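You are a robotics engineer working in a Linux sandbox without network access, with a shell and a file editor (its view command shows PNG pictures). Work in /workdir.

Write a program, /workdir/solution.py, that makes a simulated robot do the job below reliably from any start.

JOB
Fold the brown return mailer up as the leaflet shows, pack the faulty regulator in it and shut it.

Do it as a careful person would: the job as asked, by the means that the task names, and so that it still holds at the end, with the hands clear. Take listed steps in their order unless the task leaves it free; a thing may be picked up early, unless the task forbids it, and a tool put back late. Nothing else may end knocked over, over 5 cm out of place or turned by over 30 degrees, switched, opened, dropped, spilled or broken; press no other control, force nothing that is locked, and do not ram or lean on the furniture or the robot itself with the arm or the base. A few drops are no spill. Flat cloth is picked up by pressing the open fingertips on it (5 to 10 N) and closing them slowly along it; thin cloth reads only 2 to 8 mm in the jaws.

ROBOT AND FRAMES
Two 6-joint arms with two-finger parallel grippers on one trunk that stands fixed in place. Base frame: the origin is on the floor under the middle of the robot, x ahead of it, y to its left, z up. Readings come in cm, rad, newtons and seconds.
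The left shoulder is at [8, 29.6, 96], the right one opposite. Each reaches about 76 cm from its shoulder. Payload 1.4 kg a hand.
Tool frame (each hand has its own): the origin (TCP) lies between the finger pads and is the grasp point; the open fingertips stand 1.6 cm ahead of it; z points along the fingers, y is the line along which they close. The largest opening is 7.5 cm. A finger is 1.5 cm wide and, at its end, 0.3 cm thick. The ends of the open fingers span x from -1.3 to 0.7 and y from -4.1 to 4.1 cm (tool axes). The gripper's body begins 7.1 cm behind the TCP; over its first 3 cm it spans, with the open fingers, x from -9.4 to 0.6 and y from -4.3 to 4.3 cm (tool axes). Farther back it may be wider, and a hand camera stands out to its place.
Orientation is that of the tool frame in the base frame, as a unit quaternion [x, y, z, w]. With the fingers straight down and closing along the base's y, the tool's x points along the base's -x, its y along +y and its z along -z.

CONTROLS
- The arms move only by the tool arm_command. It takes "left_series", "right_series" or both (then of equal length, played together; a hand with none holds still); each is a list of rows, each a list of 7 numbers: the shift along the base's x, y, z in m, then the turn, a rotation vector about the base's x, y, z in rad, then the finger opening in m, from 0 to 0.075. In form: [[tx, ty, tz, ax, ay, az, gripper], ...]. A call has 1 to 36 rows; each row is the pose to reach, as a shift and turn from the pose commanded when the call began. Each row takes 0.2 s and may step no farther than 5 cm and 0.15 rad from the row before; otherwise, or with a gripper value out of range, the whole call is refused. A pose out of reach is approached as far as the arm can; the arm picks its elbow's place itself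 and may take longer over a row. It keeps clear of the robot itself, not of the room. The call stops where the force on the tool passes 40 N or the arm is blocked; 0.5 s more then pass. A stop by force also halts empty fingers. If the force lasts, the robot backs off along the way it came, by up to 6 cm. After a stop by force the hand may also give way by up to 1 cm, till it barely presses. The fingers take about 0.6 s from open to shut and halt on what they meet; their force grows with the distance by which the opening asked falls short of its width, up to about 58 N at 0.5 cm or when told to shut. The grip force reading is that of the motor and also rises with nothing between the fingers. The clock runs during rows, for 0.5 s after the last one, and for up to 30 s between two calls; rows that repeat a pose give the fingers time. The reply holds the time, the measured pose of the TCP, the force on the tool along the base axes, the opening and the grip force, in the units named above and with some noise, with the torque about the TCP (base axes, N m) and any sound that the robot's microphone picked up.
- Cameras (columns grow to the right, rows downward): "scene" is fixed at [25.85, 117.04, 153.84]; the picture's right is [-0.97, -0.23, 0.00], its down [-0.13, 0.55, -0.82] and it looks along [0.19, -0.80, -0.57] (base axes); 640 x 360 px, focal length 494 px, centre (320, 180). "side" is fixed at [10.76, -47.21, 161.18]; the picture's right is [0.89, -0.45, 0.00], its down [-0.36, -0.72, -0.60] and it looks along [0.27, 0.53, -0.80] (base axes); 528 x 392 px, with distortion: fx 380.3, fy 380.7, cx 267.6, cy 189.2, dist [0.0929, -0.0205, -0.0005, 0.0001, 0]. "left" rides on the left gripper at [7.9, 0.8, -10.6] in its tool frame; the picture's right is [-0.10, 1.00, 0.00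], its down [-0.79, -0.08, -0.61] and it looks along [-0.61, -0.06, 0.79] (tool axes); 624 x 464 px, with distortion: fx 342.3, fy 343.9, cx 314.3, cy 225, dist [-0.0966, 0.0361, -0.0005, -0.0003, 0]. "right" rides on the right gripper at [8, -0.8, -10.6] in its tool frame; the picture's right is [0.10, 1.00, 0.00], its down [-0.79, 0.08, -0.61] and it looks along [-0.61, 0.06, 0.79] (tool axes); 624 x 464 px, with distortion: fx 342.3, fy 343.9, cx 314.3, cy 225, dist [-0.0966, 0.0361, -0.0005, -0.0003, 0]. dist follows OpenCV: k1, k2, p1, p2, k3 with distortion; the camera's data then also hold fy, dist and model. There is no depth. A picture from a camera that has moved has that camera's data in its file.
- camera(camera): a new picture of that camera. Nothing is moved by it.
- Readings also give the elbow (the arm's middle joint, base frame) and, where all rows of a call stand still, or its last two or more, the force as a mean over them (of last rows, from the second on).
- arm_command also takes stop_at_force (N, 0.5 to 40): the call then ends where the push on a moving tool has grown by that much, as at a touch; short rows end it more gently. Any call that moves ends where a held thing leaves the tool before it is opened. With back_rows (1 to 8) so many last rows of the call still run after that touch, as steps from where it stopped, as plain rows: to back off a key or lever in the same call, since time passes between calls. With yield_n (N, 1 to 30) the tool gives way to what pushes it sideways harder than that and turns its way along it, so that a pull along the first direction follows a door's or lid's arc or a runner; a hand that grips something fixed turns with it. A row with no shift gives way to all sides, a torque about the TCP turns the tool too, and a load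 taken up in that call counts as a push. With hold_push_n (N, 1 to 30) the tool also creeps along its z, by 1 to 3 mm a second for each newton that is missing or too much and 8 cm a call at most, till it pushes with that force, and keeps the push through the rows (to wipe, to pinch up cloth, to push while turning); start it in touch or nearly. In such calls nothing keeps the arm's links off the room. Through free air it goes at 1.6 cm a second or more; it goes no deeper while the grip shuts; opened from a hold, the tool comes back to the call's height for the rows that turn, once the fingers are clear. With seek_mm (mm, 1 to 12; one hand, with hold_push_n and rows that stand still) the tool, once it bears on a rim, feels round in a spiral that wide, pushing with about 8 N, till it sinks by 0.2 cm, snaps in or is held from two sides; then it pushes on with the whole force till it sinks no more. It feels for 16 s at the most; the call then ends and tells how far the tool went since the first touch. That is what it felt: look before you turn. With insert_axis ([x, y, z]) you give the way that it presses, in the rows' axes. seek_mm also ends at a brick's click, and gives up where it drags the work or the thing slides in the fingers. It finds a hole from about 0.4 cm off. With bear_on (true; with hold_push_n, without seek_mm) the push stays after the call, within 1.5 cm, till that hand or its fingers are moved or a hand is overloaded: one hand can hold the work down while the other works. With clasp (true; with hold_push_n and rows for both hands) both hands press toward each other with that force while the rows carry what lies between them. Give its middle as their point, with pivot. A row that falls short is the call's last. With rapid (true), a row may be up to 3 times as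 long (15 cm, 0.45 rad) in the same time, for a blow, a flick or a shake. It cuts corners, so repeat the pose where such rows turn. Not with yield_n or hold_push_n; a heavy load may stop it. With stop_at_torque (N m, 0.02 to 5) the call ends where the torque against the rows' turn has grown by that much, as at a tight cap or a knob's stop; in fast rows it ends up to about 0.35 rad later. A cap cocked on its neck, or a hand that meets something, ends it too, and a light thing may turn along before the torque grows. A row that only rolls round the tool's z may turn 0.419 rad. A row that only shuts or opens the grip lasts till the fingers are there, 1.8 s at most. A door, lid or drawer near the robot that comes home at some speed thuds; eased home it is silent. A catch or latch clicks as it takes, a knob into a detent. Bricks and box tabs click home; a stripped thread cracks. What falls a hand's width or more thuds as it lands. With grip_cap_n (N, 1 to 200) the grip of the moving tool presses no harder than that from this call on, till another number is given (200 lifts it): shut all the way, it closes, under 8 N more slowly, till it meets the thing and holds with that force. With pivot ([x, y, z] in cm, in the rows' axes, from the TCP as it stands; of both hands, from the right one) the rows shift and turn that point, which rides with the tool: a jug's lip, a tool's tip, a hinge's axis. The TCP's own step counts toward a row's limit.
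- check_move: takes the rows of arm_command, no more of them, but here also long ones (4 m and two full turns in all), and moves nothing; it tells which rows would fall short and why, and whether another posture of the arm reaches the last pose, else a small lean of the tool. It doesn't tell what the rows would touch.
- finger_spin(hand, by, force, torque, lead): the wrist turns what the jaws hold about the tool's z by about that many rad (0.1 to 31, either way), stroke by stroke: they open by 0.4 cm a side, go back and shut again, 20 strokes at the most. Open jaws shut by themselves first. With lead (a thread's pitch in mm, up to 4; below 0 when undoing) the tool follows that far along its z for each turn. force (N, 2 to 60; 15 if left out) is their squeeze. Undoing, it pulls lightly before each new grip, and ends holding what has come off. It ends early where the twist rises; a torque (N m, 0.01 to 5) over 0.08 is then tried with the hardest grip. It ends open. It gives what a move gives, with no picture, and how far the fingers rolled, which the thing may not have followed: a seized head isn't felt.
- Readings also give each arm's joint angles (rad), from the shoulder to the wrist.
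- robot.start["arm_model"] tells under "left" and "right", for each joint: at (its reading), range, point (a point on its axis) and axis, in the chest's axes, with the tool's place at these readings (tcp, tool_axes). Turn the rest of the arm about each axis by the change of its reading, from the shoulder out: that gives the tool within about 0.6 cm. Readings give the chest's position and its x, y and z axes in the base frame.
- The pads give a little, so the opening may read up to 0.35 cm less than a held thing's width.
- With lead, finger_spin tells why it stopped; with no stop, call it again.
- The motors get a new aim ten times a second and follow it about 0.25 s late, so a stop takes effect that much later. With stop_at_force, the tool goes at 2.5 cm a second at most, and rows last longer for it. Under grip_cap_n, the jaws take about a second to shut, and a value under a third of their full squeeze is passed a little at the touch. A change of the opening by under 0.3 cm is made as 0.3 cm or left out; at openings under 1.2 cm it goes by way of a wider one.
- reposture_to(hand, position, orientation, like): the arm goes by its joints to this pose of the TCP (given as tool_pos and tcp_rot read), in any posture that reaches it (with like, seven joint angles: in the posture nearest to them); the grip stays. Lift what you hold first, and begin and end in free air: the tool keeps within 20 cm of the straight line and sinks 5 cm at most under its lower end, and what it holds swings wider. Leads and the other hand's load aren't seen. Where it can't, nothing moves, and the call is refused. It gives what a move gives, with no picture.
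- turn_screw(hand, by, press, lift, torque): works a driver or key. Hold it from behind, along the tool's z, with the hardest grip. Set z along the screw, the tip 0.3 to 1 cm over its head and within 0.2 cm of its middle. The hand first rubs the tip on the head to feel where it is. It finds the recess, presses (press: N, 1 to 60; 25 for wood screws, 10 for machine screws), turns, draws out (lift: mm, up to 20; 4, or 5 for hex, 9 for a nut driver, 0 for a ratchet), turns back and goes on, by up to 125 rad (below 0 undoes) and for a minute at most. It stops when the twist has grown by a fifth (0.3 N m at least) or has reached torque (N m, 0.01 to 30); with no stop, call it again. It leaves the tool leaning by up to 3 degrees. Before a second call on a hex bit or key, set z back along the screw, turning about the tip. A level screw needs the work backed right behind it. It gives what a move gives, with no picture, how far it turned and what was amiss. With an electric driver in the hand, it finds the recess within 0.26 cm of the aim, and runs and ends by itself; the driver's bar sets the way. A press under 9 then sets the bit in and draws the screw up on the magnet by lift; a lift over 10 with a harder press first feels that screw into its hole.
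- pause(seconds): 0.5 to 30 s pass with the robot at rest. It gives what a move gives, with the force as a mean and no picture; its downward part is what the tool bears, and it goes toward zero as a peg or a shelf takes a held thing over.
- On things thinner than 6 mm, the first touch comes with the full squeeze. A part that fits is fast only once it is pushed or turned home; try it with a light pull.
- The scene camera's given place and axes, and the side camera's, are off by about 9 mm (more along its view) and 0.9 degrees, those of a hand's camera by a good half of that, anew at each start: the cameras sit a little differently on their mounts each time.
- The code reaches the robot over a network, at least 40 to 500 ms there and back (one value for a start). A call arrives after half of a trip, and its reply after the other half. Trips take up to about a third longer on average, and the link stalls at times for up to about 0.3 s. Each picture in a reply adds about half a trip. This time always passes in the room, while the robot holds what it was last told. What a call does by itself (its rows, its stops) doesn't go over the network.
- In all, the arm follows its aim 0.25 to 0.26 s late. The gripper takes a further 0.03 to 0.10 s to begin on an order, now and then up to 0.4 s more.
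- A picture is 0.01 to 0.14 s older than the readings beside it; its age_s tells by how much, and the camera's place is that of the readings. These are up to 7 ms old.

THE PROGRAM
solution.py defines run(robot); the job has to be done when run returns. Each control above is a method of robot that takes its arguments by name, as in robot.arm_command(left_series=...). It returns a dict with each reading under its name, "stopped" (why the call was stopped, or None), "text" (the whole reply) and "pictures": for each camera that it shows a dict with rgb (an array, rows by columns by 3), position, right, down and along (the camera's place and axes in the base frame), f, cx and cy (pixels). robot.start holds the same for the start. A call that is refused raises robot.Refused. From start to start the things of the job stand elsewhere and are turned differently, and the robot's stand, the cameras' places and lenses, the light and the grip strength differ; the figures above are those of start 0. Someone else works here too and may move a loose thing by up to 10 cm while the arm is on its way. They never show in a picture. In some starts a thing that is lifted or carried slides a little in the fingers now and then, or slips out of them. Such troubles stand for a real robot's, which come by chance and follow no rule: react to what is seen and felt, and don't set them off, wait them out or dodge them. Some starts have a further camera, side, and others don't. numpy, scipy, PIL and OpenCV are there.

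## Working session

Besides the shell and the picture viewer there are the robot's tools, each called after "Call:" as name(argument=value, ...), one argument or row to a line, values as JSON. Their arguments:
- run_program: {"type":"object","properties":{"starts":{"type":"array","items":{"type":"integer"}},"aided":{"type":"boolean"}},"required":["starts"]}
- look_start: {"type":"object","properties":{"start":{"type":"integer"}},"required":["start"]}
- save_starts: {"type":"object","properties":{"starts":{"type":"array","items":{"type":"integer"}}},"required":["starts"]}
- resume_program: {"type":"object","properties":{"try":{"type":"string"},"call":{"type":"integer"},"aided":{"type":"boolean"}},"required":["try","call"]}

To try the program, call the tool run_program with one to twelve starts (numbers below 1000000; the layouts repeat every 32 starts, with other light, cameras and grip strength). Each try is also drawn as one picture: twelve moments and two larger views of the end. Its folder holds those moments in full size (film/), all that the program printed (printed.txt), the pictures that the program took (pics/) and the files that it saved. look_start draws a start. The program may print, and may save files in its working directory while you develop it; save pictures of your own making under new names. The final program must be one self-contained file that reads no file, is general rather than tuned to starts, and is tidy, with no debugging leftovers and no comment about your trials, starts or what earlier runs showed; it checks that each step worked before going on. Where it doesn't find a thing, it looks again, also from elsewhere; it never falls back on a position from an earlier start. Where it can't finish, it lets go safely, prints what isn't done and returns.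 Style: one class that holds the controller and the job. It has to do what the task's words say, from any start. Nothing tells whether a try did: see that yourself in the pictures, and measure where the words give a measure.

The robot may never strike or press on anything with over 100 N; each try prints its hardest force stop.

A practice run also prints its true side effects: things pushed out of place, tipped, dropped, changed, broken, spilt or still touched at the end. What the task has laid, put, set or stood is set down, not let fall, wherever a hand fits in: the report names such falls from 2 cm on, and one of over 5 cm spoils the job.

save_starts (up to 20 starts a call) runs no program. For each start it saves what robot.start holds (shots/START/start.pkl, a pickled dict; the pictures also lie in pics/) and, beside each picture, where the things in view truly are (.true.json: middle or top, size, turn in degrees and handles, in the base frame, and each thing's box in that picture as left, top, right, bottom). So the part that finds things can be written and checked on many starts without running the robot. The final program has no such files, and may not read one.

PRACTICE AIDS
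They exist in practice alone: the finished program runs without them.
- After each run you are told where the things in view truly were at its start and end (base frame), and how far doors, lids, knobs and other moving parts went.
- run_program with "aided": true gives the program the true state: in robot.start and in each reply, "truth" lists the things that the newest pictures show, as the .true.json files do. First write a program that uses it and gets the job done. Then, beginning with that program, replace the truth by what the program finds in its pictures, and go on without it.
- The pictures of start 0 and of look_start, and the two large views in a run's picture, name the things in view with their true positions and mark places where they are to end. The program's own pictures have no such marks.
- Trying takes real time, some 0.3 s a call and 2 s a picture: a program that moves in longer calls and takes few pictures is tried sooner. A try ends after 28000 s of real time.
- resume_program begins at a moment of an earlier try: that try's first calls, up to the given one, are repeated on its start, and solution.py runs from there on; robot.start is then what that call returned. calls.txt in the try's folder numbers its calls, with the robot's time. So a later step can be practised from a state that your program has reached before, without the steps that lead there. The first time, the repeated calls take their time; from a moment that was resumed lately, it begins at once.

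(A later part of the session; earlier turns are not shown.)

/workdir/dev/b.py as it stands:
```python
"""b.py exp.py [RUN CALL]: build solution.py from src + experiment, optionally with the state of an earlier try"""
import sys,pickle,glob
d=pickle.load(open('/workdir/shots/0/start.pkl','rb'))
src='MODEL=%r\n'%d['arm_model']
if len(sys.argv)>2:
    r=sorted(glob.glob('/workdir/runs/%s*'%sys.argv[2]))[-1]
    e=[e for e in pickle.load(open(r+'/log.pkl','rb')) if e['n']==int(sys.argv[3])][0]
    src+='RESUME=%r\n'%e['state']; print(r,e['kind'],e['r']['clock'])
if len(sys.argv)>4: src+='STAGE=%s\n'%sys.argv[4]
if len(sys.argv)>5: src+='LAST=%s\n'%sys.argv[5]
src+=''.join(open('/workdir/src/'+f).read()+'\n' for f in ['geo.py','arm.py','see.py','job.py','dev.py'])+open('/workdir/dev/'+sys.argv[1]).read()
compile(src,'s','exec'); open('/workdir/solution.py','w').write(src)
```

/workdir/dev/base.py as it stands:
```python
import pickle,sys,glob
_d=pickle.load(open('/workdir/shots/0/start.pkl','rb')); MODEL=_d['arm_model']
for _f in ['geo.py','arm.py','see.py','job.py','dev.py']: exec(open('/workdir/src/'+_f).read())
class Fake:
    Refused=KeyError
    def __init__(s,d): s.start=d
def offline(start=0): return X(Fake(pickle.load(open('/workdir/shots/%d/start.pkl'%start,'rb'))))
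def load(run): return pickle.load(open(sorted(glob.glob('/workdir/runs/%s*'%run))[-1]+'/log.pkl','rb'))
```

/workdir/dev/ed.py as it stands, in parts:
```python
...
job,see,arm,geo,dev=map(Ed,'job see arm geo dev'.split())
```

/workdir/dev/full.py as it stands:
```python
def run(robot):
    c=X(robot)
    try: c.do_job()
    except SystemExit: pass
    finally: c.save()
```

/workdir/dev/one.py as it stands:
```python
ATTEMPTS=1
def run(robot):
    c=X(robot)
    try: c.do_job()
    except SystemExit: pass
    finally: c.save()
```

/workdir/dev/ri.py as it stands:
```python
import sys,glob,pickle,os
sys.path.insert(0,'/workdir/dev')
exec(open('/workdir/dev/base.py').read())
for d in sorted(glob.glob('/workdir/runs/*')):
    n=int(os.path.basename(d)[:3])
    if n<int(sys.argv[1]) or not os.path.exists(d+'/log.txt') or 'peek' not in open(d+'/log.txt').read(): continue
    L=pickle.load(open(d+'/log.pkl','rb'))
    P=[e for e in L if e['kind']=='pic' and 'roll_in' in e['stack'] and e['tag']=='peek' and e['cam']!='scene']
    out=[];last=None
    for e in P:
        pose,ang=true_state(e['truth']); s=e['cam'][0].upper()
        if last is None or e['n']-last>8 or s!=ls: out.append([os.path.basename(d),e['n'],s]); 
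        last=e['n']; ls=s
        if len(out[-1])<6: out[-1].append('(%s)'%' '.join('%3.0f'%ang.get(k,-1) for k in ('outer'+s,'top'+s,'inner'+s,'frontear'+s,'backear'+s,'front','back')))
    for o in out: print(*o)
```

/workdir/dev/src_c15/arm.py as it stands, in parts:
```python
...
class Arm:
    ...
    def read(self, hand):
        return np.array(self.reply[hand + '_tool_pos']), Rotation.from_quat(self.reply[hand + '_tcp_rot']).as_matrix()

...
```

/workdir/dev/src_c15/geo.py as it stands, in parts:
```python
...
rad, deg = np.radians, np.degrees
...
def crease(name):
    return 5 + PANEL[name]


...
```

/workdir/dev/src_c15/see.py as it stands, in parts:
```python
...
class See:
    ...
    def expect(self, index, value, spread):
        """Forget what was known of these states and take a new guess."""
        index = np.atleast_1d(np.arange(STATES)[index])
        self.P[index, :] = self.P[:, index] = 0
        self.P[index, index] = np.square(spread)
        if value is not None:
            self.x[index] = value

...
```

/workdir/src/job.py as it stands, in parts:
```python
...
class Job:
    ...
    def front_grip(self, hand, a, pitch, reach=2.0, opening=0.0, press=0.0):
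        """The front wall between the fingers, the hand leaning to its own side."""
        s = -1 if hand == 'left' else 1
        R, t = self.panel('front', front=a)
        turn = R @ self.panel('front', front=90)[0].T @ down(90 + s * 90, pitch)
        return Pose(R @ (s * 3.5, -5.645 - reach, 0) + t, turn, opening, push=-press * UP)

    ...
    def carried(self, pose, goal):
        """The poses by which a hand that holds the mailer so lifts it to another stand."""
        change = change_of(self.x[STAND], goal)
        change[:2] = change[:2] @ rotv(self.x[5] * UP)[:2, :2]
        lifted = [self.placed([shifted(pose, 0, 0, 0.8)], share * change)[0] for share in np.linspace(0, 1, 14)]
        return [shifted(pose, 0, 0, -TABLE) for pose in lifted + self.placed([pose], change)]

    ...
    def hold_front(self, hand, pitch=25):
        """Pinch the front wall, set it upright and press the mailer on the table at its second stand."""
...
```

View /workdir/dev/m.png

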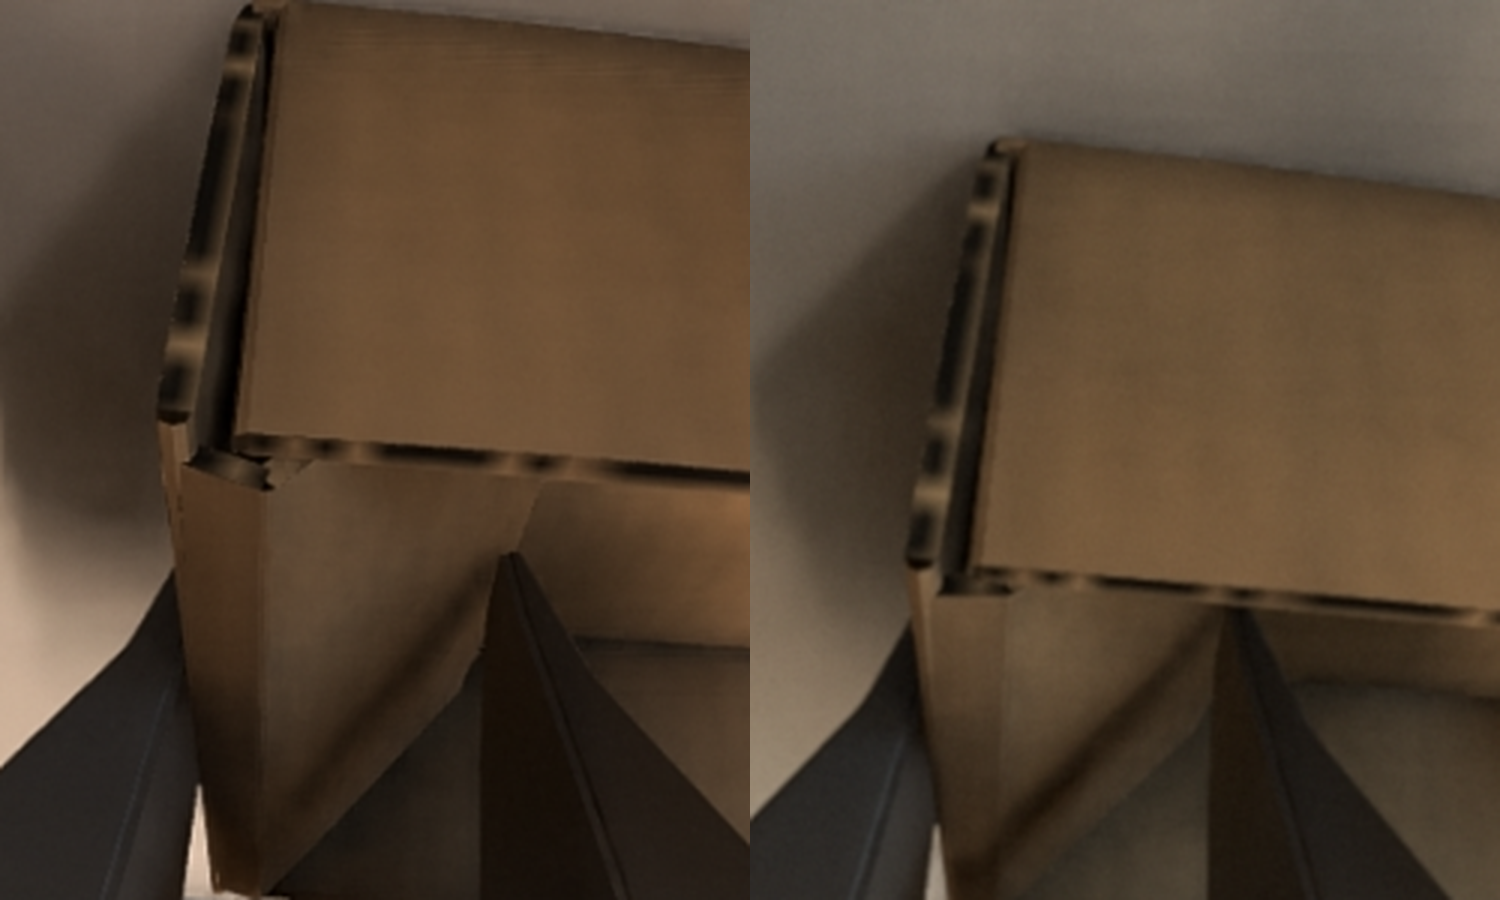

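```bash
cd /workdir && sed -n 1,75p src/geo.py | cut -c1-200; sed -i "s/'%3.0f'%ang.get(k,-1)/('%4.1f' if k in('front','back') else '%3.0f')%ang.get(k,-1)/" dev/ri.py; python3 dev/ri.py 70 2>&1 | awk '{print}' | cut -c1-58 | grep -v "^094_start47 [34]\|^084_start7 [23]" | sed 's/(//; s/)//' | awk '{print $3,$5,$9,$10}' | sort -k1,1 -k3,3n | awk '{printf "%s:top%s f%s b%s | ", $1,$2,$3,$4} END{print ""}'
```

```text
import re
from collections import namedtuple

import cv2
import numpy as np
from scipy.sparse.csgraph import dijkstra
from scipy.spatial.transform import Rotation

HANDS = ('left', 'right')
TABLE = 74.0
CARD = 0.27
UP = np.array([0., 0., 1.])
rad, deg = np.radians, np.degrees


def other_hand(hand):
    return HANDS[1 - HANDS.index(hand)]


def vec(*v):
    return np.array(v, float)


def unit(v):
    v = np.asarray(v, float)
    return v / np.linalg.norm(v, axis=-1, keepdims=True)


def rotv(v):
    return cv2.Rodrigues(np.asarray(v, float))[0]


def logr(R):
    return Rotation.from_matrix(R).as_rotvec()


def rotz(degrees):
    return rotv([0, 0, rad(degrees)])


def wrap(degrees):
    return (degrees + 180) % 360 - 180


def down(heading=0, pitch=0, roll=0):
    """Fingers down, the hand's camera behind them; pitch tips them ahead, roll to the left."""
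    return rotz(heading) @ rotv([rad(roll), 0, 0]) @ rotv([0, -rad(pitch), 0]) @ np.diag([-1., 1, -1])


def build_panels():
    """The blank's panels: name, parent, a point of the crease, the way from it, corners.

    A corner's third number is 1 where the side that begins there is a cut edge.
    """
    panels = [('floor', None, (0, 0), (1, 0), [(-9.33, -5.65, 0), (9.33, -5.65, 0), (9.33, 5.65, 0), (-9.33, 5.65, 0)]),
              ('front', 'floor', (0, -5.645), (0, -1),
               [(-9, -5.645, 0), (-9, -10.95, 1), (-1.1, -10.95, 0), (1.1, -10.95, 1), (9, -10.95, 0), (9, -5.645, 0)]),
              ('back', 'floor', (0, 5.645), (0, 1), [(-9, 5.645, 0), (9, 5.645, 0), (9, 10.965, 0), (-9, 10.965, 0)]),
              ('lid', 'back', (0, 10.965), (0, 1), [(-8.2, 10.965, 0), (8.2, 10.965, 0), (8.2, 21.92, 0), (-8.2, 21.92, 0)]),
              ('tuck', 'lid', (0, 21.92), (0, 1),
               [(-7.9, 21.92, 0), (7.9, 21.92, 1), (7.9, 24.7, 1), (7.4, 26.1, 1), (6, 26.6, 1), (-6, 26.6, 1),
                (-7.4, 26.1, 1), (-7.9, 24.7, 1)])]
    for side, s in (('L', -1), ('R', 1)):
        half = [('outer', 'floor', 9.327, [(9.327, -5.7, 1), (14.63, -5.7, 0), (14.63, 5.7, 1), (9.327, 5.7, 0)]),
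                ('top', 'outer' + side, 14.63, [(14.63, -5.35, 1), (15.305, -5.35, 0), (15.305, 5.35, 1), (14.63, 5.35, 0)]),
                ('inner', 'top' + side, 15.305, [(15.305, -5.35, 1), (20.5, -5.25, 1), (20.5, 5.25, 1), (15.305, 5.35, 0)]),
                ('wing', 'lid', 8.2, [(8.2, 11.1, 0), (8.5, 11.1, 1), (10, 12.1, 1), (11.5, 13.7, 1), (12.6, 15.6, 1),
                                      (12.6, 19.7, 1), (8.2, 21.33, 0)])]
        for wall, t in (('front', -1), ('back', 1)):
            ear = [(9, 5.9, 1), (13.8, 5.9, 0), (14.1, 6.2, 1), (14.1, 9.3, 1), (11.7, 10.7, 1), (9, 10.7, 0)]
            half.append((wall + 'ear', wall, 9.0, [(x, t * y, c) for x, y, c in ear]))
        panels += [(name + side, parent, (s * at, 0), (s, 0), [(s * x, y, c) for x, y, c in corners])
                   for name, parent, at, corners in half]
    return panels

L:top99 f89.7 b90.3 | L:top99 f90.3 b90.3 | L:top98 f90.4 b89.3 | L:top99 f90.5 b90.6 | L:top98 f90.6 b88.6 | L:top98 f90.6 b89.6 | L:top99 f90.6 b89.9 | L:top98 f90.7 b88.4 | L:top98 f90.7 b90.9 | L:top99 f90.7 b88.9 | L:top99 f90.7 b89.4 | L:top99 f90.8 b88.6 | L:top99 f90.8 b90.3 | L:top98 f90.9 b90.2 | L:top99 f90.9 b89.6 | L:top98 f91.0 b89.3 | L:top98 f91.0 b90.4 | L:top98 f91.1 b89.2 | L:top98 f91.1 b89.9 | L:top98 f91.1 b89.9 | L:top98 f91.1 b90.5 | L:top98 f91.2 b88.3 | L:top99 f91.2 b90.4 | L:top98 f91.3 b90.0 | L:top98 f91.4 b89.7 | R:top76 f88.7 b82.3 | R:top99 f88.8 b90.0 | R:top98 f88.9 b91.0 | R:top99 f89.1 b90.1 | R:top99 f89.1 b90.8 | R:top98 f89.2 b90.9 | R:top98 f89.3 b90.4 | R:top98 f89.3 b90.6 | R:top99 f89.3 b89.3 | R:top98 f89.5 b91.1 | R:top98 f89.6 b86.1 | R:top98 f89.6 b90.0 | R:top99 f89.6 b89.7 | R:top70 f89.7 b86.1 | R:top72 f89.7 b83.0 | R:top99 f89.7 b90.9 | R:top99 f89.7 b91.1 | R:top98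 f89.8 b90.8 | R:top98 f89.8 b91.1 | R:top98 f89.9 b90.4 | R:top98 f90.0 b91.0 | R:top99 f90.0 b89.7 | R:top52 f90.2 b91.2 | R:top98 f90.2 b90.6 | R:top52 f90.3 b91.2 | R:top99 f90.3 b89.5 | R:top99 f90.3 b90.4 | R:top98 f90.4 b90.8 | R:top98 f90.6 b91.1 | R:top98 f90.7 b90.2 | R:top98 f90.7 b90.7 | R:top99 f90.7 b90.5 | R:top98 f90.9 b90.3 | R:top79 f91.1 b90.0 | R:top51 f91.2 b91.1 | R:top72 f91.6 b88.4 | R:top74 f91.6 b87.0 | 
```

```bash
cd /workdir && cp dev/src_c15/job.py src/job.py && cat > /tmp/e.py <<'E'
exec(open('/workdir/dev/ed.py').read())
job("""    def hold_front(self, hand, pitch=25):
        \"\"\"Pinch the front wall, set it upright and press the mailer on the table at its second stand.\"\"\"
""","""    def hold_front(self, hand, pitch=25, upright=89.3):
        \"\"\"Pinch the front wall, set it upright and press the mailer on the table at its second stand.

        The wall must not lean in, or the top of a side wall would come down on its edge.
        \"\"\"
""")
job("zip(np.linspace(rest, 91, 5), np.linspace(4, 14, 5))","zip(np.linspace(rest, upright, 5), np.linspace(4, 14, 5))")
job("self.carried(self.front_grip(hand, 91, pitch), goal)","self.carried(self.front_grip(hand, upright, pitch), goal)")
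job("self.expect(crease('front'), rad(91), rad(2))","self.expect(crease('front'), rad(upright), rad(2))")
E
python3 /tmp/e.py && python3 dev/b.py one.py 114_start125 208 12 13
```

```text
/workdir/runs/114_start125 pic 500.6
```

Call:
resume_program(
  try="114_start125",
  call=208,
  aided=true,
)

```text
start 125: the program ran to its end; ended at 695 s after 71 calls; force stops 0; side effects: rp mailer front is still touched; picture: runs/117_start125/film.png
truly, at the start (base frame, cm): brown return mailer middle [39.6, 9.9, 74.1], turned -59.0 degrees; faulty regulator middle [42.8, -28.1, 76.0], turned -89.0 degrees; brown return mailer inside top [39.9, 10.1, 74.3], turned -59.0 degrees; brown return mailer front wall middle [32.5, 5.6, 74.1], turned to 0.0 degrees (shut 90.0, open 0.0); brown return mailer left front ear middle [26.6, 15.4, 74.1], turned to -0.0 degrees (shut 90.0, open 0.0); brown return mailer left outer wall middle [33.4, 20.1, 74.1], turned to -0.0 degrees (shut 90.0, open 0.0); brown return mailer left wall top middle [31.8, 22.7, 74.1], turned to 0.0 degrees (shut 90.0, open 0.0); regulator tray middle [42.8, -27.7, 74.7], turned -89.0 degrees; brown return mailer left inner wall middle [30.3, 25.2, 74.1], turned to 0.0 degrees (shut 90.0, open 0.0); brown return mailer right front ear middle [38.5, -4.2, 74.1], turned to -0.0 degrees (shut 90.0, open 0.0); brown return mailer left back ear middle [40.6, 23.9, 74.1], turned to 0.0 degrees (shut 90.0, open 0.0); brown return mailer back wall middle [46.7, 14.2, 74.1], turned to -0.0 degrees (shut 90.0, open 0.0); brown return mailer right outer wall middle [45.8, -0.4, 74.1], turned to -0.0 degrees (shut 90.0, open 0.0); brown return mailer right inner wall middle [48.9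, -5.5, 74.1], turned to 0.0 degrees (shut 90.0, open 0.0); brown return mailer right wall top middle [47.3, -3.0, 74.1], turned to 0.0 degrees (shut 90.0, open 0.0); brown return mailer right back ear middle [52.5, 4.3, 74.1], turned to 0.0 degrees (shut 90.0, open 0.0)
truly, at the end (base frame, cm): brown return mailer middle [43.4, 9.4, 74.2], turned -86.0 degrees; faulty regulator middle [42.8, -28.1, 76.0], turned -89.0 degrees; brown return mailer inside top [43.8, 9.4, 74.3], turned -86.0 degrees; brown return mailer front wall middle [37.7, 9.1, 76.8], turned to 89.4 degrees (shut 90.0, open 0.0); brown return mailer right inner wall middle [43.9, 0.8, 76.8], turned to 86.3 degrees (shut 90.0, open 0.0); brown return mailer right wall top middle [43.9, 0.4, 79.4], turned to 92.9 degrees (shut 90.0, open 0.0); brown return mailer right outer wall middle [43.9, 0.1, 76.8], turned to 89.5 degrees (shut 90.0, open 0.0); brown return mailer right back ear middle [47.1, 0.6, 76.7], turned to 89.5 degrees (shut 90.0, open 0.0); brown return mailer left wall top middle [42.8, 18.4, 79.4], turned to 93.5 degrees (shut 90.0, open 0.0); brown return mailer left lid wing middle [48.5, 19.9, 85.1], turned to 0.1 degrees (shut 90.0, open 0.0); brown return mailer left front ear middle [39.6, 18.2, 76.7], turned to 89.5 degrees (shut 90.0, open 0.0); brown return mailer back wall middle [49.0, 9.8, 76.8], turned to 89.5 degrees (shut 90.0, open 0.0); brown return mailer left inner wall middle [42.8, 18.0, 76.8], turned to 85.7 degrees (shut 90.0, open 0.0); brown return mailer left outer wall middle [42.8, 18.7, 76.8], turned to 89.5 degrees (shut 90.0, open 0.0); brown return mailer tuck flap middle [48.7, 9.8, 92.7], turned to 15.4 degrees (shut 90.0, open 0.0); brown return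 mailer lid middle [49.2, 9.8, 85.0], turned to -1.0 degrees (shut 90.0, open 0.0)
truly, parts that move: brown return mailer front wall turns from 90 (shut) to 0 (open) degrees: 0 at the start, 0 to 91 on the way, 89.4 at the end; brown return mailer left front ear turns from 90 (shut) to 0 (open) degrees: -0 at the start, -0 to 97.4 on the way, 89.5 at the end; brown return mailer left outer wall turns from 90 (shut) to 0 (open) degrees: -0 at the start, -0 to 90.4 on the way, 89.5 at the end; brown return mailer left wall top turns from 90 (shut) to 0 (open) degrees: 0 at the start, 0 to 98.7 on the way, 93.5 at the end; brown return mailer left inner wall turns from 90 (shut) to 0 (open) degrees: 0 at the start, 0 to 100.6 on the way, 85.7 at the end; brown return mailer right front ear turns from 90 (shut) to 0 (open) degrees: -0 at the start, -0 to 92.4 on the way, 89.5 at the end; brown return mailer left back ear turns from 90 (shut) to 0 (open) degrees: 0 at the start, 0 to 90.1 on the way, 89.5 at the end; brown return mailer back wall turns from 90 (shut) to 0 (open) degrees: -0 at the start, -0 to 90.1 on the way, 89.5 at the end
13 279 #278 peek l  topL 95 innerL 86 F [ 1.28 -4.58 25.  ] w 0.0
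```

```bash
cd /workdir && cut -c1-170 runs/117_start125/log.txt; python3 dev/ri.py 117
```

```text
== 12 rolling in a side wall 208
#211 r (44.2 11.2 -84) err(0.2 2.0 2.3) front 57 | front=59 1267/25 74%243 s9 
#215 l (44.3 11.2 -84) err(0.3 2.0 2.5)  |  510/40 88%202 s7 
   pinch 0.2
#220 r (44.4 11.3 -84) err(0.5 2.1 2.5) front 89 |  598/5 85%216 s3 f0.31
#223 r (44.7 11.5 -84) err(0.8 2.3 2.8)  |  275/4 89%180 s9 
#229 r (44.7 11.4 -84) err(0.8 2.2 2.8) back 90 |  483/9 91%233 s11 
   tipped 6.0 {'innerR': 77.0}
#236 peek r  outerR 90 topR 99 innerR 39 backearR 94 F [-0.97  0.31  3.1 ] w 3.74
#238 peek r  topR 78 innerR 103 frontearR 90 backearR 90 F [-3.79  2.13  5.9 ] w 0.92
  #239 ['heard: click, click']
#243 r (44.1 11.6 -84) err(0.8 2.2 2.9) topR 81 innerR 98 | topR!(81)=89 innerR!(98)=90 backearR!(90)=100 797/3 84%155 s7 
#246 peek r  topR 94 innerR 86 F [-0.08 -2.51 21.2 ] w 0.0
== 13 rolling in a side wall 247
#250 l (43.8 11.5 -84) err(0.4 2.1 2.9)  | front=90 846/17 89%295 s3 
#254 r (43.8 11.2 -84) err(0.4 1.8 2.6)  |  853/16 93%175 s6 
   pinch 0.2
#259 l (43.9 11.3 -84) err(0.3 1.9 3.2) t1  |  433/51 89%282 s6 f0.37
#262 l (43.9 11.4 -84) err(0.3 2.0 3.0) t1  |  428/6 93%298 s6 
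   tipped 7.0 {'innerL': 77.5, 'innerR': 77.0}
#269 peek l  outerL 90 topL 98 innerL 43 frontearL 93 F [-0.98  0.2   3.2 ] w 3.67
  #270 ['heard: click, click']
#271 peek l  topL 80 innerL 101 frontearL 90 F [1.18 1.69 4.4 ] w 0.92
#275 l (43.7 11.5 -83) err(0.4 2.1 2.6)  | topL!(80)=90 innerL!(99)=90 807/1 94%188 s3 
#278 peek l  topL 95 innerL 86 F [ 1.28 -4.58 25.  ] w 0.0
117_start125 236 R ( 90  99  39  91  94 90.3 89.5) ( 90  78 103  90  90 90.2 89.5)
117_start125 269 L ( 90  98  43  93  90 89.3 89.5) ( 90  80 101  90  90 89.2 89.5)
```

```bash
cd /workdir && python3 dev/b.py full.py
```

```text
(no output)
```

Call:
run_program(
  starts=[128,129,131,132,133,135],
  aided=true,
)

```text
start 128: the program ran to its end; ended at 1178 s after 420 calls; force stops 0; side effects: none; picture: runs/118_start128/film.png
truly, at the start (base frame, cm): brown return mailer middle [43.1, 24.0, 74.1], turned 34.0 degrees; faulty regulator middle [49.6, -11.9, 76.0], turned -152.0 degrees; brown return mailer inside top [42.8, 24.4, 74.3], turned 34.0 degrees; brown return mailer left back ear middle [29.0, 24.3, 74.1], turned to 0.0 degrees (shut 90.0, open 0.0); brown return mailer left lid wing middle [25.4, 32.0, 74.1], turned to 0.0 degrees (shut 90.0, open 0.0); brown return mailer left outer wall middle [33.1, 17.3, 74.1], turned to -0.0 degrees (shut 90.0, open 0.0); brown return mailer back wall middle [38.4, 30.9, 74.1], turned to -0.0 degrees (shut 90.0, open 0.0); brown return mailer left wall top middle [30.7, 15.6, 74.1], turned to 0.0 degrees (shut 90.0, open 0.0); brown return mailer left inner wall middle [28.2, 13.9, 74.1], turned to 0.0 degrees (shut 90.0, open 0.0); brown return mailer lid middle [33.8, 37.6, 74.1], turned to -0.0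 degrees (shut 90.0, open 0.0); brown return mailer left front ear middle [38.2, 10.8, 74.1], turned to -0.0 degrees (shut 90.0, open 0.0); brown return mailer tuck flap middle [29.4, 44.0, 74.1], turned to -0.0 degrees (shut 90.0, open 0.0); brown return mailer front wall middle [47.7, 17.2, 74.1], turned to 0.0 degrees (shut 90.0, open 0.0); brown return mailer right back ear middle [47.9, 37.2, 74.1], turned to 0.0 degrees (shut 90.0, open 0.0); brown return mailer right lid wing middle [42.1, 43.4, 74.1], turned to 0.0 degrees (shut 90.0, open 0.0); brown return mailer right outer wall middle [53.0, 30.8, 74.1], turned to -0.0 degrees (shut 90.0, open 0.0)
truly, at the end (base frame, cm): brown return mailer middle [41.1, 9.5, 74.1], turned -91.0 degrees; faulty regulator middle [41.7, 8.9, 75.9], turned -89.0 degrees; brown return mailer inside top [41.5, 9.5, 74.3], turned -91.0 degrees; brown return mailer left wall top middle [41.3, 18.6, 79.4], turned to 92.2 degrees (shut 90.0, open 0.0); brown return mailer left front ear middle [38.1, 18.6, 76.7], turned to 89.5 degrees (shut 90.0, open 0.0); brown return mailer left outer wall middle [41.3, 18.9, 76.8], turned to 89.5 degrees (shut 90.0, open 0.0); brown return mailer left inner wall middle [41.3, 18.2, 76.8], turned to 87.0 degrees (shut 90.0, open 0.0); brown return mailer left lid wing middle [41.3, 17.7, 77.3], turned to 90.4 degrees (shut 90.0, open 0.0); brown return mailer left back ear middle [44.4, 18.5, 76.6], turned to 89.5 degrees (shut 90.0, open 0.0); brown return mailer front wall middle [35.4, 9.7, 76.8], turned to 89.1 degrees (shut 90.0, open 0.0); brown return mailer tuck flap middle [35.7, 9.7, 76.7], turned to 88.5 degrees (shut 90.0, open 0.0); brown return mailer lid middle [41.2, 9.5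, 79.2], turned to 91.1 degrees (shut 90.0, open 0.0); regulator tray middle [49.9, -11.7, 74.7], turned -152.0 degrees; brown return mailer back wall middle [46.7, 9.4, 76.8], turned to 91.3 degrees (shut 90.0, open 0.0)
truly, parts that move: brown return mailer left back ear turns from 90 (shut) to 0 (open) degrees: 0 at the start, -44.9 to 152.6 on the way, 89.5 at the end; brown return mailer left lid wing turns from 90 (shut) to 0 (open) degrees: 0 at the start, 0 to 156.1 on the way, 90.4 at the end; brown return mailer left outer wall turns from 90 (shut) to 0 (open) degrees: -0 at the start, -0 to 90.5 on the way, 89.5 at the end; brown return mailer back wall turns from 90 (shut) to 0 (open) degrees: -0 at the start, -0.1 to 150.7 on the way, 91.3 at the end; brown return mailer left wall top turns from 90 (shut) to 0 (open) degrees: 0 at the start, 0 to 98.9 on the way, 92.2 at the end; brown return mailer left inner wall turns from 90 (shut) to 0 (open) degrees: 0 at the start, 0 to 111 on the way, 87 at the end; brown return mailer lid turns from 90 (shut) to 0 (open) degrees: -0 at the start, -6 to 91.1 on the way, 91.1 at the end; brown return mailer left front ear turns from 90 (shut) to 0 (open) degrees: -0 at the start, -0 to 167.2 on the way, 89.5 at the end
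20 420 The regulator is packed and the mailer is shut.

start 129: the program ran to its end; ended at 1228 s after 471 calls; force stops 1, the hardest at 41 N; side effects: none; picture: runs/118_start129/film.png
truly, at the start (base frame, cm): brown return mailer middle [46.9, 2.6, 74.1], turned -99.0 degrees; faulty regulator middle [52.4, -25.3, 76.0], turned 57.0 degrees; brown return mailer inside top [47.3, 2.6, 74.3], turned -99.0 degrees; brown return mailer front wall middle [38.7, 3.9, 74.1], turned to 0.0 degrees (shut 90.0, open 0.0); brown return mailer left front ear middle [40.6, 15.2, 74.1], turned to -0.0 degrees (shut 90.0, open 0.0); brown return mailer right front ear middle [37.0, -7.4, 74.1], turned to -0.0 degrees (shut 90.0, open 0.0); brown return mailer left outer wall middle [48.8, 14.5, 74.1], turned to -0.0 degrees (shut 90.0, open 0.0); brown return mailer left wall top middle [49.3, 17.4, 74.1], turned to 0.0 degrees (shut 90.0, open 0.0); brown return mailer left inner wall middle [49.7, 20.3, 74.1], turned to 0.0 degrees (shut 90.0, open 0.0); brown return mailer right outer wall middle [45.0, -9.2, 74.1], turned to -0.0 degrees (shut 90.0, open 0.0); brown return mailer back wall middle [55.1, 1.3, 74.1], turned to -0.0 degrees (shut 90.0, open 0.0); brown return mailer right wall top middle [44.6, -12.2, 74.1], turned to 0.0 degrees (shut 90.0, open 0.0); brown return mailer left back ear middle [56.8, 12.7, 74.1], turned to 0.0 degrees (shut 90.0, open 0.0); brown return mailer right inner wall middle [44.1, -15.1, 74.1], turned to 0.0 degrees (shut 90.0, open 0.0); brown return mailer right back ear middle [53.2, -10.0, 74.1], turned to 0.0 degrees (shut 90.0, open 0.0); brown return mailer lid middle [63.2, 0.0, 74.1], turned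 to -0.0 degrees (shut 90.0, open 0.0)
truly, at the end (base frame, cm): brown return mailer middle [42.5, 10.6, 74.1], turned -89.0 degrees; faulty regulator middle [43.2, 11.2, 75.9], turned 93.0 degrees; brown return mailer inside top [42.9, 10.6, 74.3], turned -89.0 degrees; brown return mailer left wall top middle [42.4, 19.6, 79.4], turned to 92.2 degrees (shut 90.0, open 0.0); brown return mailer left front ear middle [39.2, 19.5, 76.7], turned to 89.5 degrees (shut 90.0, open 0.0); regulator tray middle [52.2, -25.6, 74.7], turned 57.0 degrees; brown return mailer left outer wall middle [42.4, 19.9, 76.8], turned to 89.5 degrees (shut 90.0, open 0.0); brown return mailer left inner wall middle [42.4, 19.2, 76.8], turned to 87.0 degrees (shut 90.0, open 0.0); brown return mailer left lid wing middle [42.4, 18.7, 77.3], turned to 91.6 degrees (shut 90.0, open 0.0); brown return mailer left back ear middle [45.5, 19.6, 76.6], turned to 89.5 degrees (shut 90.0, open 0.0); brown return mailer front wall middle [36.8, 10.5, 76.8], turned to 89.1 degrees (shut 90.0, open 0.0); brown return mailer tuck flap middle [37.1, 10.5, 76.7], turned to 88.5 degrees (shut 90.0, open 0.0); brown return mailer lid middle [42.5, 10.6, 79.2], turned to 91.0 degrees (shut 90.0, open 0.0)
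truly, parts that move: brown return mailer front wall turns from 90 (shut) to 0 (open) degrees: 0 at the start, 0 to 95.8 on the way, 89.1 at the end; brown return mailer left front ear turns from 90 (shut) to 0 (open) degrees: -0 at the start, -0 to 159.4 on the way, 89.5 at the end; brown return mailer right front ear turns from 90 (shut) to 0 (open) degrees: -0 at the start, -0 to 154.2 on the way, 89.5 at the end; brown return mailer left outer wall turns from 90 (shut) to 0 (open) degrees: -0 at the start, -0.2 to 90.4 on the way, 89.5 at the end; brown return mailer left wall top turns from 90 (shut) to 0 (open) degrees: 0 at the start, 0 to 98.3 on the way, 92.2 at the end; brown return mailer left inner wall turns from 90 (shut) to 0 (open) degrees: 0 at the start, 0 to 110.3 on the way, 87 at the end; brown return mailer right outer wall turns from 90 (shut) to 0 (open) degrees: -0 at the start, -0 to 90.5 on the way, 89.5 at the end; brown return mailer back wall turns from 90 (shut) to 0 (open) degrees: -0 at the start, -0.1 to 152.2 on the way, 91.4 at the end
20 471 The regulator is packed and the mailer is shut.

start 131: the program ran to its end; ended at 1083 s after 432 calls; force stops 0; side effects: none; picture: runs/118_start131/film.png
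truly, at the start (base frame, cm): brown return mailer middle [47.6, 12.7, 74.1], turned -100.0 degrees; faulty regulator middle [58.3, -19.7, 76.0], turned 89.0 degrees; brown return mailer inside top [48.0, 12.6, 74.3], turned -100.0 degrees; brown return mailer left front ear middle [41.6, 25.4, 74.1], turned to -0.0 degrees (shut 90.0, open 0.0); brown return mailer left inner wall middle [50.7, 30.3, 74.1], turned to 0.0 degrees (shut 90.0, open 0.0); brown return mailer left wall top middle [50.2, 27.4, 74.1], turned to 0.0 degrees (shut 90.0, open 0.0); brown return mailer left outer wall middle [49.7, 24.5, 74.1], turned to -0.0 degrees (shut 90.0, open 0.0); brown return mailer front wall middle [39.5, 14.1, 74.1], turned to 0.0 degrees (shut 90.0, open 0.0); regulator tray middle [58.3, -20.1, 74.7], turned 89.0 degrees
truly, at the end (base frame, cm): brown return mailer middle [42.9, 10.3, 74.1], turned -91.0 degrees; faulty regulator middle [43.3, 10.7, 75.9], turned 92.0 degrees; brown return mailer inside top [43.3, 10.3, 74.3], turned -91.0 degrees; brown return mailer left wall top middle [43.0, 19.3, 79.4], turned to 92.1 degrees (shut 90.0, open 0.0); brown return mailer left front ear middle [39.8, 19.4, 76.7], turned to 89.5 degrees (shut 90.0, open 0.0); brown return mailer left outer wall middle [43.0, 19.7, 76.8], turned to 89.5 degrees (shut 90.0, open 0.0); brown return mailer left inner wall middle [43.0, 19.0, 76.8], turned to 87.1 degrees (shut 90.0, open 0.0); brown return mailer left lid wing middle [43.0, 18.4, 77.3], turned to 93.4 degrees (shut 90.0, open 0.0); brown return mailer left back ear middle [46.1, 19.3, 76.6], turned to 89.5 degrees (shut 90.0, open 0.0); brown return mailer front wall middle [37.2, 10.4, 76.8], turned to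 89.1 degrees (shut 90.0, open 0.0); brown return mailer tuck flap middle [37.5, 10.4, 76.7], turned to 88.5 degrees (shut 90.0, open 0.0); brown return mailer lid middle [42.9, 10.3, 79.2], turned to 91.0 degrees (shut 90.0, open 0.0); regulator tray middle [58.3, -20.1, 74.7], turned 89.0 degrees
truly, parts that move: brown return mailer left front ear turns from 90 (shut) to 0 (open) degrees: -0 at the start, -0 to 164.1 on the way, 89.5 at the end; brown return mailer left inner wall turns from 90 (shut) to 0 (open) degrees: 0 at the start, 0 to 110.8 on the way, 87.1 at the end; brown return mailer left wall top turns from 90 (shut) to 0 (open) degrees: 0 at the start, 0 to 98.3 on the way, 92.1 at the end; brown return mailer left outer wall turns from 90 (shut) to 0 (open) degrees: -0 at the start, -0.2 to 90.5 on the way, 89.5 at the end; brown return mailer front wall turns from 90 (shut) to 0 (open) degrees: 0 at the start, 0 to 95.1 on the way, 89.1 at the end; brown return mailer right front ear turns from 90 (shut) to 0 (open) degrees: -0 at the start, -0 to 155.7 on the way, 89.5 at the end; brown return mailer right outer wall turns from 90 (shut) to 0 (open) degrees: -0 at the start, -0 to 90.5 on the way, 89.5 at the end; brown return mailer back wall turns from 90 (shut) to 0 (open) degrees: -0 at the start, -0.1 to 152.7 on the way, 91.4 at the end
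20 432 The regulator is packed and the mailer is shut.

start 132: the program ran to its end; ended at 994 s after 412 calls; force stops 0; side effects: none; picture: runs/118_start132/film.png
truly, at the start (base frame, cm): brown return mailer middle [41.2, 6.1, 74.1], turned 28.0 degrees; faulty regulator middle [38.2, -22.0, 76.0], turned -94.0 degrees; brown return mailer inside top [41.0, 6.4, 74.3], turned 28.0 degrees; brown return mailer left back ear middle [27.3, 8.0, 74.1], turned to 0.0 degrees (shut 90.0, open 0.0); brown return mailer left front ear middle [34.9, -6.5, 74.1], turned to -0.0 degrees (shut 90.0, open 0.0); brown return mailer left lid wing middle [24.5, 16.0, 74.1], turned to 0.0 degrees (shut 90.0, open 0.0); brown return mailer back wall middle [37.3, 13.4, 74.1], turned to -0.0 degrees (shut 90.0, open 0.0); brown return mailer lid middle [33.5, 20.6, 74.1], turned to -0.0 degrees (shut 90.0, open 0.0); brown return mailer left inner wall middle [25.4, -2.3, 74.1], turned to 0.0 degrees (shut 90.0, open 0.0); brown return mailer left wall top middle [28.0, -0.9, 74.1], turned to 0.0 degrees (shut 90.0, open 0.0); brown return mailer left outer wall middle [30.6, 0.5, 74.1], turned to -0.0 degrees (shut 90.0, open 0.0); regulator tray middle [38.2, -21.6, 74.7], turned -94.0 degrees; brown return mailer tuck flap middle [29.9, 27.5, 74.1], turned to -0.0 degrees (shut 90.0, open 0.0); brown return mailer front wall middle [45.1, -1.2, 74.1], turned to 0.0 degrees (shut 90.0, open 0.0); brown return mailer right lid wing middle [42.4, 25.5, 74.1], turned to 0.0 degrees (shut 90.0, open 0.0); brown return mailer right back ear middle [47.5, 18.7, 74.1], turned to 0.0 degrees (shut 90.0, open 0.0)
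truly, at the end (base frame, cm): brown return mailer middle [42.5, 11.9, 74.1], turned -88.0 degrees; faulty regulator middle [42.9, 11.0, 75.9], turned -88.0 degrees; brown return mailer inside top [42.9, 11.9, 74.3], turned -88.0 degrees; regulator tray middle [38.2, -21.6, 74.7], turned -94.0 degrees; brown return mailer left wall top middle [42.2, 20.9, 79.4], turned to 92.4 degrees (shut 90.0, open 0.0); brown return mailer left front ear middle [39.0, 20.8, 76.7], turned to 89.5 degrees (shut 90.0, open 0.0); brown return mailer left outer wall middle [42.2, 21.2, 76.8], turned to 89.5 degrees (shut 90.0, open 0.0); brown return mailer left inner wall middle [42.2, 20.5, 76.8], turned to 86.8 degrees (shut 90.0, open 0.0); brown return mailer left lid wing middle [42.2, 20.0, 77.3], turned to 93.7 degrees (shut 90.0, open 0.0); brown return mailer left back ear middle [45.3, 21.0, 76.6], turned to 89.5 degrees (shut 90.0, open 0.0); brown return mailer front wall middle [36.8, 11.7, 76.8], turned to 89.1 degrees (shut 90.0, open 0.0); brown return mailer tuck flap middle [37.1, 11.7, 76.7], turned to 88.5 degrees (shut 90.0, open 0.0); brown return mailer lid middle [42.5, 11.9, 79.2], turned to 91.0 degrees (shut 90.0, open 0.0); brown return mailer back wall middle [48.1, 12.1, 76.8], turned to 91.4 degrees (shut 90.0, open 0.0)
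truly, parts that move: brown return mailer left back ear turns from 90 (shut) to 0 (open) degrees: 0 at the start, -50.6 to 151.7 on the way, 89.5 at the end; brown return mailer left front ear turns from 90 (shut) to 0 (open) degrees: -0 at the start, -0 to 165.2 on the way, 89.5 at the end; brown return mailer left lid wing turns from 90 (shut) to 0 (open) degrees: 0 at the start, 0 to 157.1 on the way, 93.7 at the end; brown return mailer back wall turns from 90 (shut) to 0 (open) degrees: -0 at the start, -0.1 to 152.3 on the way, 91.4 at the end; brown return mailer lid turns from 90 (shut) to 0 (open) degrees: -0 at the start, -9.6 to 91.1 on the way, 91 at the end; brown return mailer left inner wall turns from 90 (shut) to 0 (open) degrees: 0 at the start, 0 to 110.3 on the way, 86.8 at the end; brown return mailer left wall top turns from 90 (shut) to 0 (open) degrees: 0 at the start, 0 to 99 on the way, 92.4 at the end; brown return mailer left outer wall turns from 90 (shut) to 0 (open) degrees: -0 at the start, -0 to 90.5 on the way, 89.5 at the end
20 412 The regulator is packed and the mailer is shut.

start 133: the program ran to its end; ended at 1015 s after 417 calls; force stops 0; side effects: none; picture: runs/118_start133/film.png
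truly, at the start (base frame, cm): brown return mailer middle [49.9, 13.5, 74.1], turned 62.0 degrees; faulty regulator middle [49.7, -15.7, 76.0], turned 0.0 degrees; brown return mailer inside top [49.5, 13.7, 74.3], turned 62.0 degrees; brown return mailer left lid wing middle [30.5, 12.5, 74.1], turned to 0.0 degrees (shut 90.0, open 0.0); brown return mailer lid middle [35.4, 21.3, 74.1], turned to -0.0 degrees (shut 90.0, open 0.0); brown return mailer tuck flap middle [28.6, 25.0, 74.1], turned to -0.0 degrees (shut 90.0, open 0.0); brown return mailer left back ear middle [37.2, 7.3, 74.1], turned to 0.0 degrees (shut 90.0, open 0.0); brown return mailer back wall middle [42.6, 17.5, 74.1], turned to -0.0 degrees (shut 90.0, open 0.0); brown return mailer right lid wing middle [40.1, 30.3, 74.1], turned to 0.0 degrees (shut 90.0, open 0.0); brown return mailer left outer wall middle [44.2, 3.0, 74.1], turned to -0.0 degrees (shut 90.0, open 0.0); brown return mailer left wall top middle [42.8, 0.3, 74.1], turned to 0.0 degrees (shut 90.0, open 0.0); brown return mailer left inner wall middle [41.4, -2.3, 74.1], turned to 0.0 degrees (shut 90.0, open 0.0); brown return mailer right back ear middle [48.1, 27.5, 74.1], turned to 0.0 degrees (shut 90.0, open 0.0); brown return mailer left front ear middle [51.6, -0.4, 74.1], turned to -0.0 degrees (shut 90.0, open 0.0); brown return mailer right outer wall middle [55.6, 24.1, 74.1], turned to -0.0 degrees (shut 90.0, open 0.0); brown return mailer front wall middle [57.2, 9.6, 74.1], turned to 0.0 degrees (shut 90.0, open 0.0)
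truly, at the end (base frame, cm): brown return mailer middle [39.7, 11.3, 74.1], turned -88.0 degrees; faulty regulator middle [39.9, 11.2, 75.9], turned 92.0 degrees; brown return mailer inside top [40.1, 11.3, 74.3], turned -88.0 degrees; brown return mailer left wall top middle [39.4, 20.3, 79.4], turned to 92.3 degrees (shut 90.0, open 0.0); brown return mailer left front ear middle [36.2, 20.2, 76.7], turned to 89.5 degrees (shut 90.0, open 0.0); brown return mailer left outer wall middle [39.4, 20.7, 76.8], turned to 89.5 degrees (shut 90.0, open 0.0); brown return mailer left inner wall middle [39.4, 20.0, 76.8], turned to 86.9 degrees (shut 90.0, open 0.0); brown return mailer left lid wing middle [39.4, 19.4, 77.3], turned to 93.3 degrees (shut 90.0, open 0.0); brown return mailer left back ear middle [42.5, 20.4, 76.6], turned to 89.5 degrees (shut 90.0, open 0.0); regulator tray middle [49.3, -15.7, 74.7], turned 0.0 degrees; brown return mailer lid middle [39.7, 11.3, 79.2], turned to 91.0 degrees (shut 90.0, open 0.0); brown return mailer front wall middle [34.0, 11.2, 76.8], turned to 89.1 degrees (shut 90.0, open 0.0); brown return mailer tuck flap middle [34.3, 11.2, 76.7], turned to 88.5 degrees (shut 90.0, open 0.0); brown return mailer back wall middle [45.2, 11.5, 76.8], turned to 91.4 degrees (shut 90.0, open 0.0)
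truly, parts that move: brown return mailer left lid wing turns from 90 (shut) to 0 (open) degrees: 0 at the start, 0 to 157 on the way, 93.3 at the end; brown return mailer lid turns from 90 (shut) to 0 (open) degrees: -0 at the start, -9.4 to 91 on the way, 91 at the end; brown return mailer tuck flap turns from 90 (shut) to 0 (open) degrees: -0 at the start, -0 to 133.4 on the way, 88.5 at the end; brown return mailer left back ear turns from 90 (shut) to 0 (open) degrees: 0 at the start, -51.2 to 146.2 on the way, 89.5 at the end; brown return mailer back wall turns from 90 (shut) to 0 (open) degrees: -0 at the start, -0.1 to 152.4 on the way, 91.4 at the end; brown return mailer right lid wing turns from 90 (shut) to 0 (open) degrees: 0 at the start, 0 to 156.4 on the way, 93.2 at the end; brown return mailer left outer wall turns from 90 (shut) to 0 (open) degrees: -0 at the start, -0 to 90.5 on the way, 89.5 at the end; brown return mailer left wall top turns from 90 (shut) to 0 (open) degrees: 0 at the start, 0 to 98.4 on the way, 92.3 at the end
20 417 The regulator is packed and the mailer is shut.

start 135: the program ran to its end; ended at 1149 s after 415 calls; force stops 0; side effects: none; picture: runs/118_start135/film.png
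truly, at the start (base frame, cm): brown return mailer middle [46.5, 20.9, 74.1], turned -17.0 degrees; faulty regulator middle [52.2, -13.7, 76.0], turned 155.0 degrees; brown return mailer inside top [46.7, 21.3, 74.3], turned -17.0 degrees; brown return mailer left wall top middle [32.2, 25.4, 74.1], turned to -0.0 degrees (shut 90.0, open 0.0); brown return mailer left inner wall middle [29.4, 26.3, 74.1], turned to 0.0 degrees (shut 90.0, open 0.0); brown return mailer left outer wall middle [35.1, 24.5, 74.1], turned to -0.0 degrees (shut 90.0, open 0.0); brown return mailer left back ear middle [38.1, 32.2, 74.1], turned to 0.0 degrees (shut 90.0, open 0.0); brown return mailer left front ear middle [33.2, 16.6, 74.1], turned to -0.0 degrees (shut 90.0, open 0.0); brown return mailer left lid wing middle [41.9, 39.8, 74.1], turned to 0.0 degrees (shut 90.0, open 0.0); brown return mailer back wall middle [49.0, 28.9, 74.1], turned to -0.0 degrees (shut 90.0, open 0.0); brown return mailer front wall middle [44.1, 13.0, 74.1], turned to 0.0 degrees (shut 90.0, open 0.0); brown return mailer lid middle [51.5, 36.6, 74.1], turned to -0.0 degrees (shut 90.0, open 0.0); brown return mailer tuck flap middle [53.8, 44.0, 74.1], turned to -0.0 degrees (shut 90.0, open 0.0); brown return mailer right outer wall middle [58.0, 17.3, 74.1], turned to -0.0 degrees (shut 90.0, open 0.0); brown return mailer right back ear middle [59.9, 25.3, 74.1], turned to 0.0 degrees (shut 90.0, open 0.0); brown return mailer right front ear middle [55.0, 9.7, 74.1], turned to -0.0 degrees (shut 90.0, open 0.0)
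truly, at the end (base frame, cm): brown return mailer middle [39.8, 12.2, 74.1], turned -87.0 degrees; faulty regulator middle [40.3, 11.6, 75.9], turned -86.0 degrees; brown return mailer inside top [40.2, 12.2, 74.3], turned -87.0 degrees; brown return mailer left wall top middle [39.3, 21.2, 79.5], turned to 90.3 degrees (shut 90.0, open 0.0); brown return mailer left front ear middle [36.1, 21.0, 76.7], turned to 89.5 degrees (shut 90.0, open 0.0); brown return mailer left outer wall middle [39.3, 21.5, 76.8], turned to 89.5 degrees (shut 90.0, open 0.0); brown return mailer left inner wall middle [39.4, 20.8, 76.8], turned to 88.9 degrees (shut 90.0, open 0.0); brown return mailer left lid wing middle [39.4, 20.2, 77.3], turned to 93.1 degrees (shut 90.0, open 0.0); brown return mailer left back ear middle [42.5, 21.3, 76.6], turned to 89.5 degrees (shut 90.0, open 0.0); brown return mailer lid middle [39.9, 12.2, 79.2], turned to 91.0 degrees (shut 90.0, open 0.0); brown return mailer front wall middle [34.1, 11.9, 76.8], turned to 89.1 degrees (shut 90.0, open 0.0); brown return mailer tuck flap middle [34.4, 11.9, 76.7], turned to 88.5 degrees (shut 90.0, open 0.0); regulator tray middle [52.6, -13.9, 74.7], turned 155.0 degrees; brown return mailer back wall middle [45.4, 12.5, 76.8], turned to 91.4 degrees (shut 90.0, open 0.0)
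truly, parts that move: brown return mailer left wall top turns from 90 (shut) to 0 (open) degrees: -0 at the start, -0 to 98.5 on the way, 90.3 at the end; brown return mailer left inner wall turns from 90 (shut) to 0 (open) degrees: 0 at the start, 0 to 110.2 on the way, 88.9 at the end; brown return mailer left outer wall turns from 90 (shut) to 0 (open) degrees: -0 at the start, -0 to 90.5 on the way, 89.5 at the end; brown return mailer left back ear turns from 90 (shut) to 0 (open) degrees: 0 at the start, -53.1 to 148.6 on the way, 89.5 at the end; brown return mailer left front ear turns from 90 (shut) to 0 (open) degrees: -0 at the start, -0 to 166.7 on the way, 89.5 at the end; brown return mailer left lid wing turns from 90 (shut) to 0 (open) degrees: 0 at the start, 0 to 156 on the way, 93.1 at the end; brown return mailer back wall turns from 90 (shut) to 0 (open) degrees: -0 at the start, -0.1 to 153 on the way, 91.4 at the end; brown return mailer front wall turns from 90 (shut) to 0 (open) degrees: 0 at the start, 0 to 98.5 on the way, 89.1 at the end
20 415 The regulator is packed and the mailer is shut.
```

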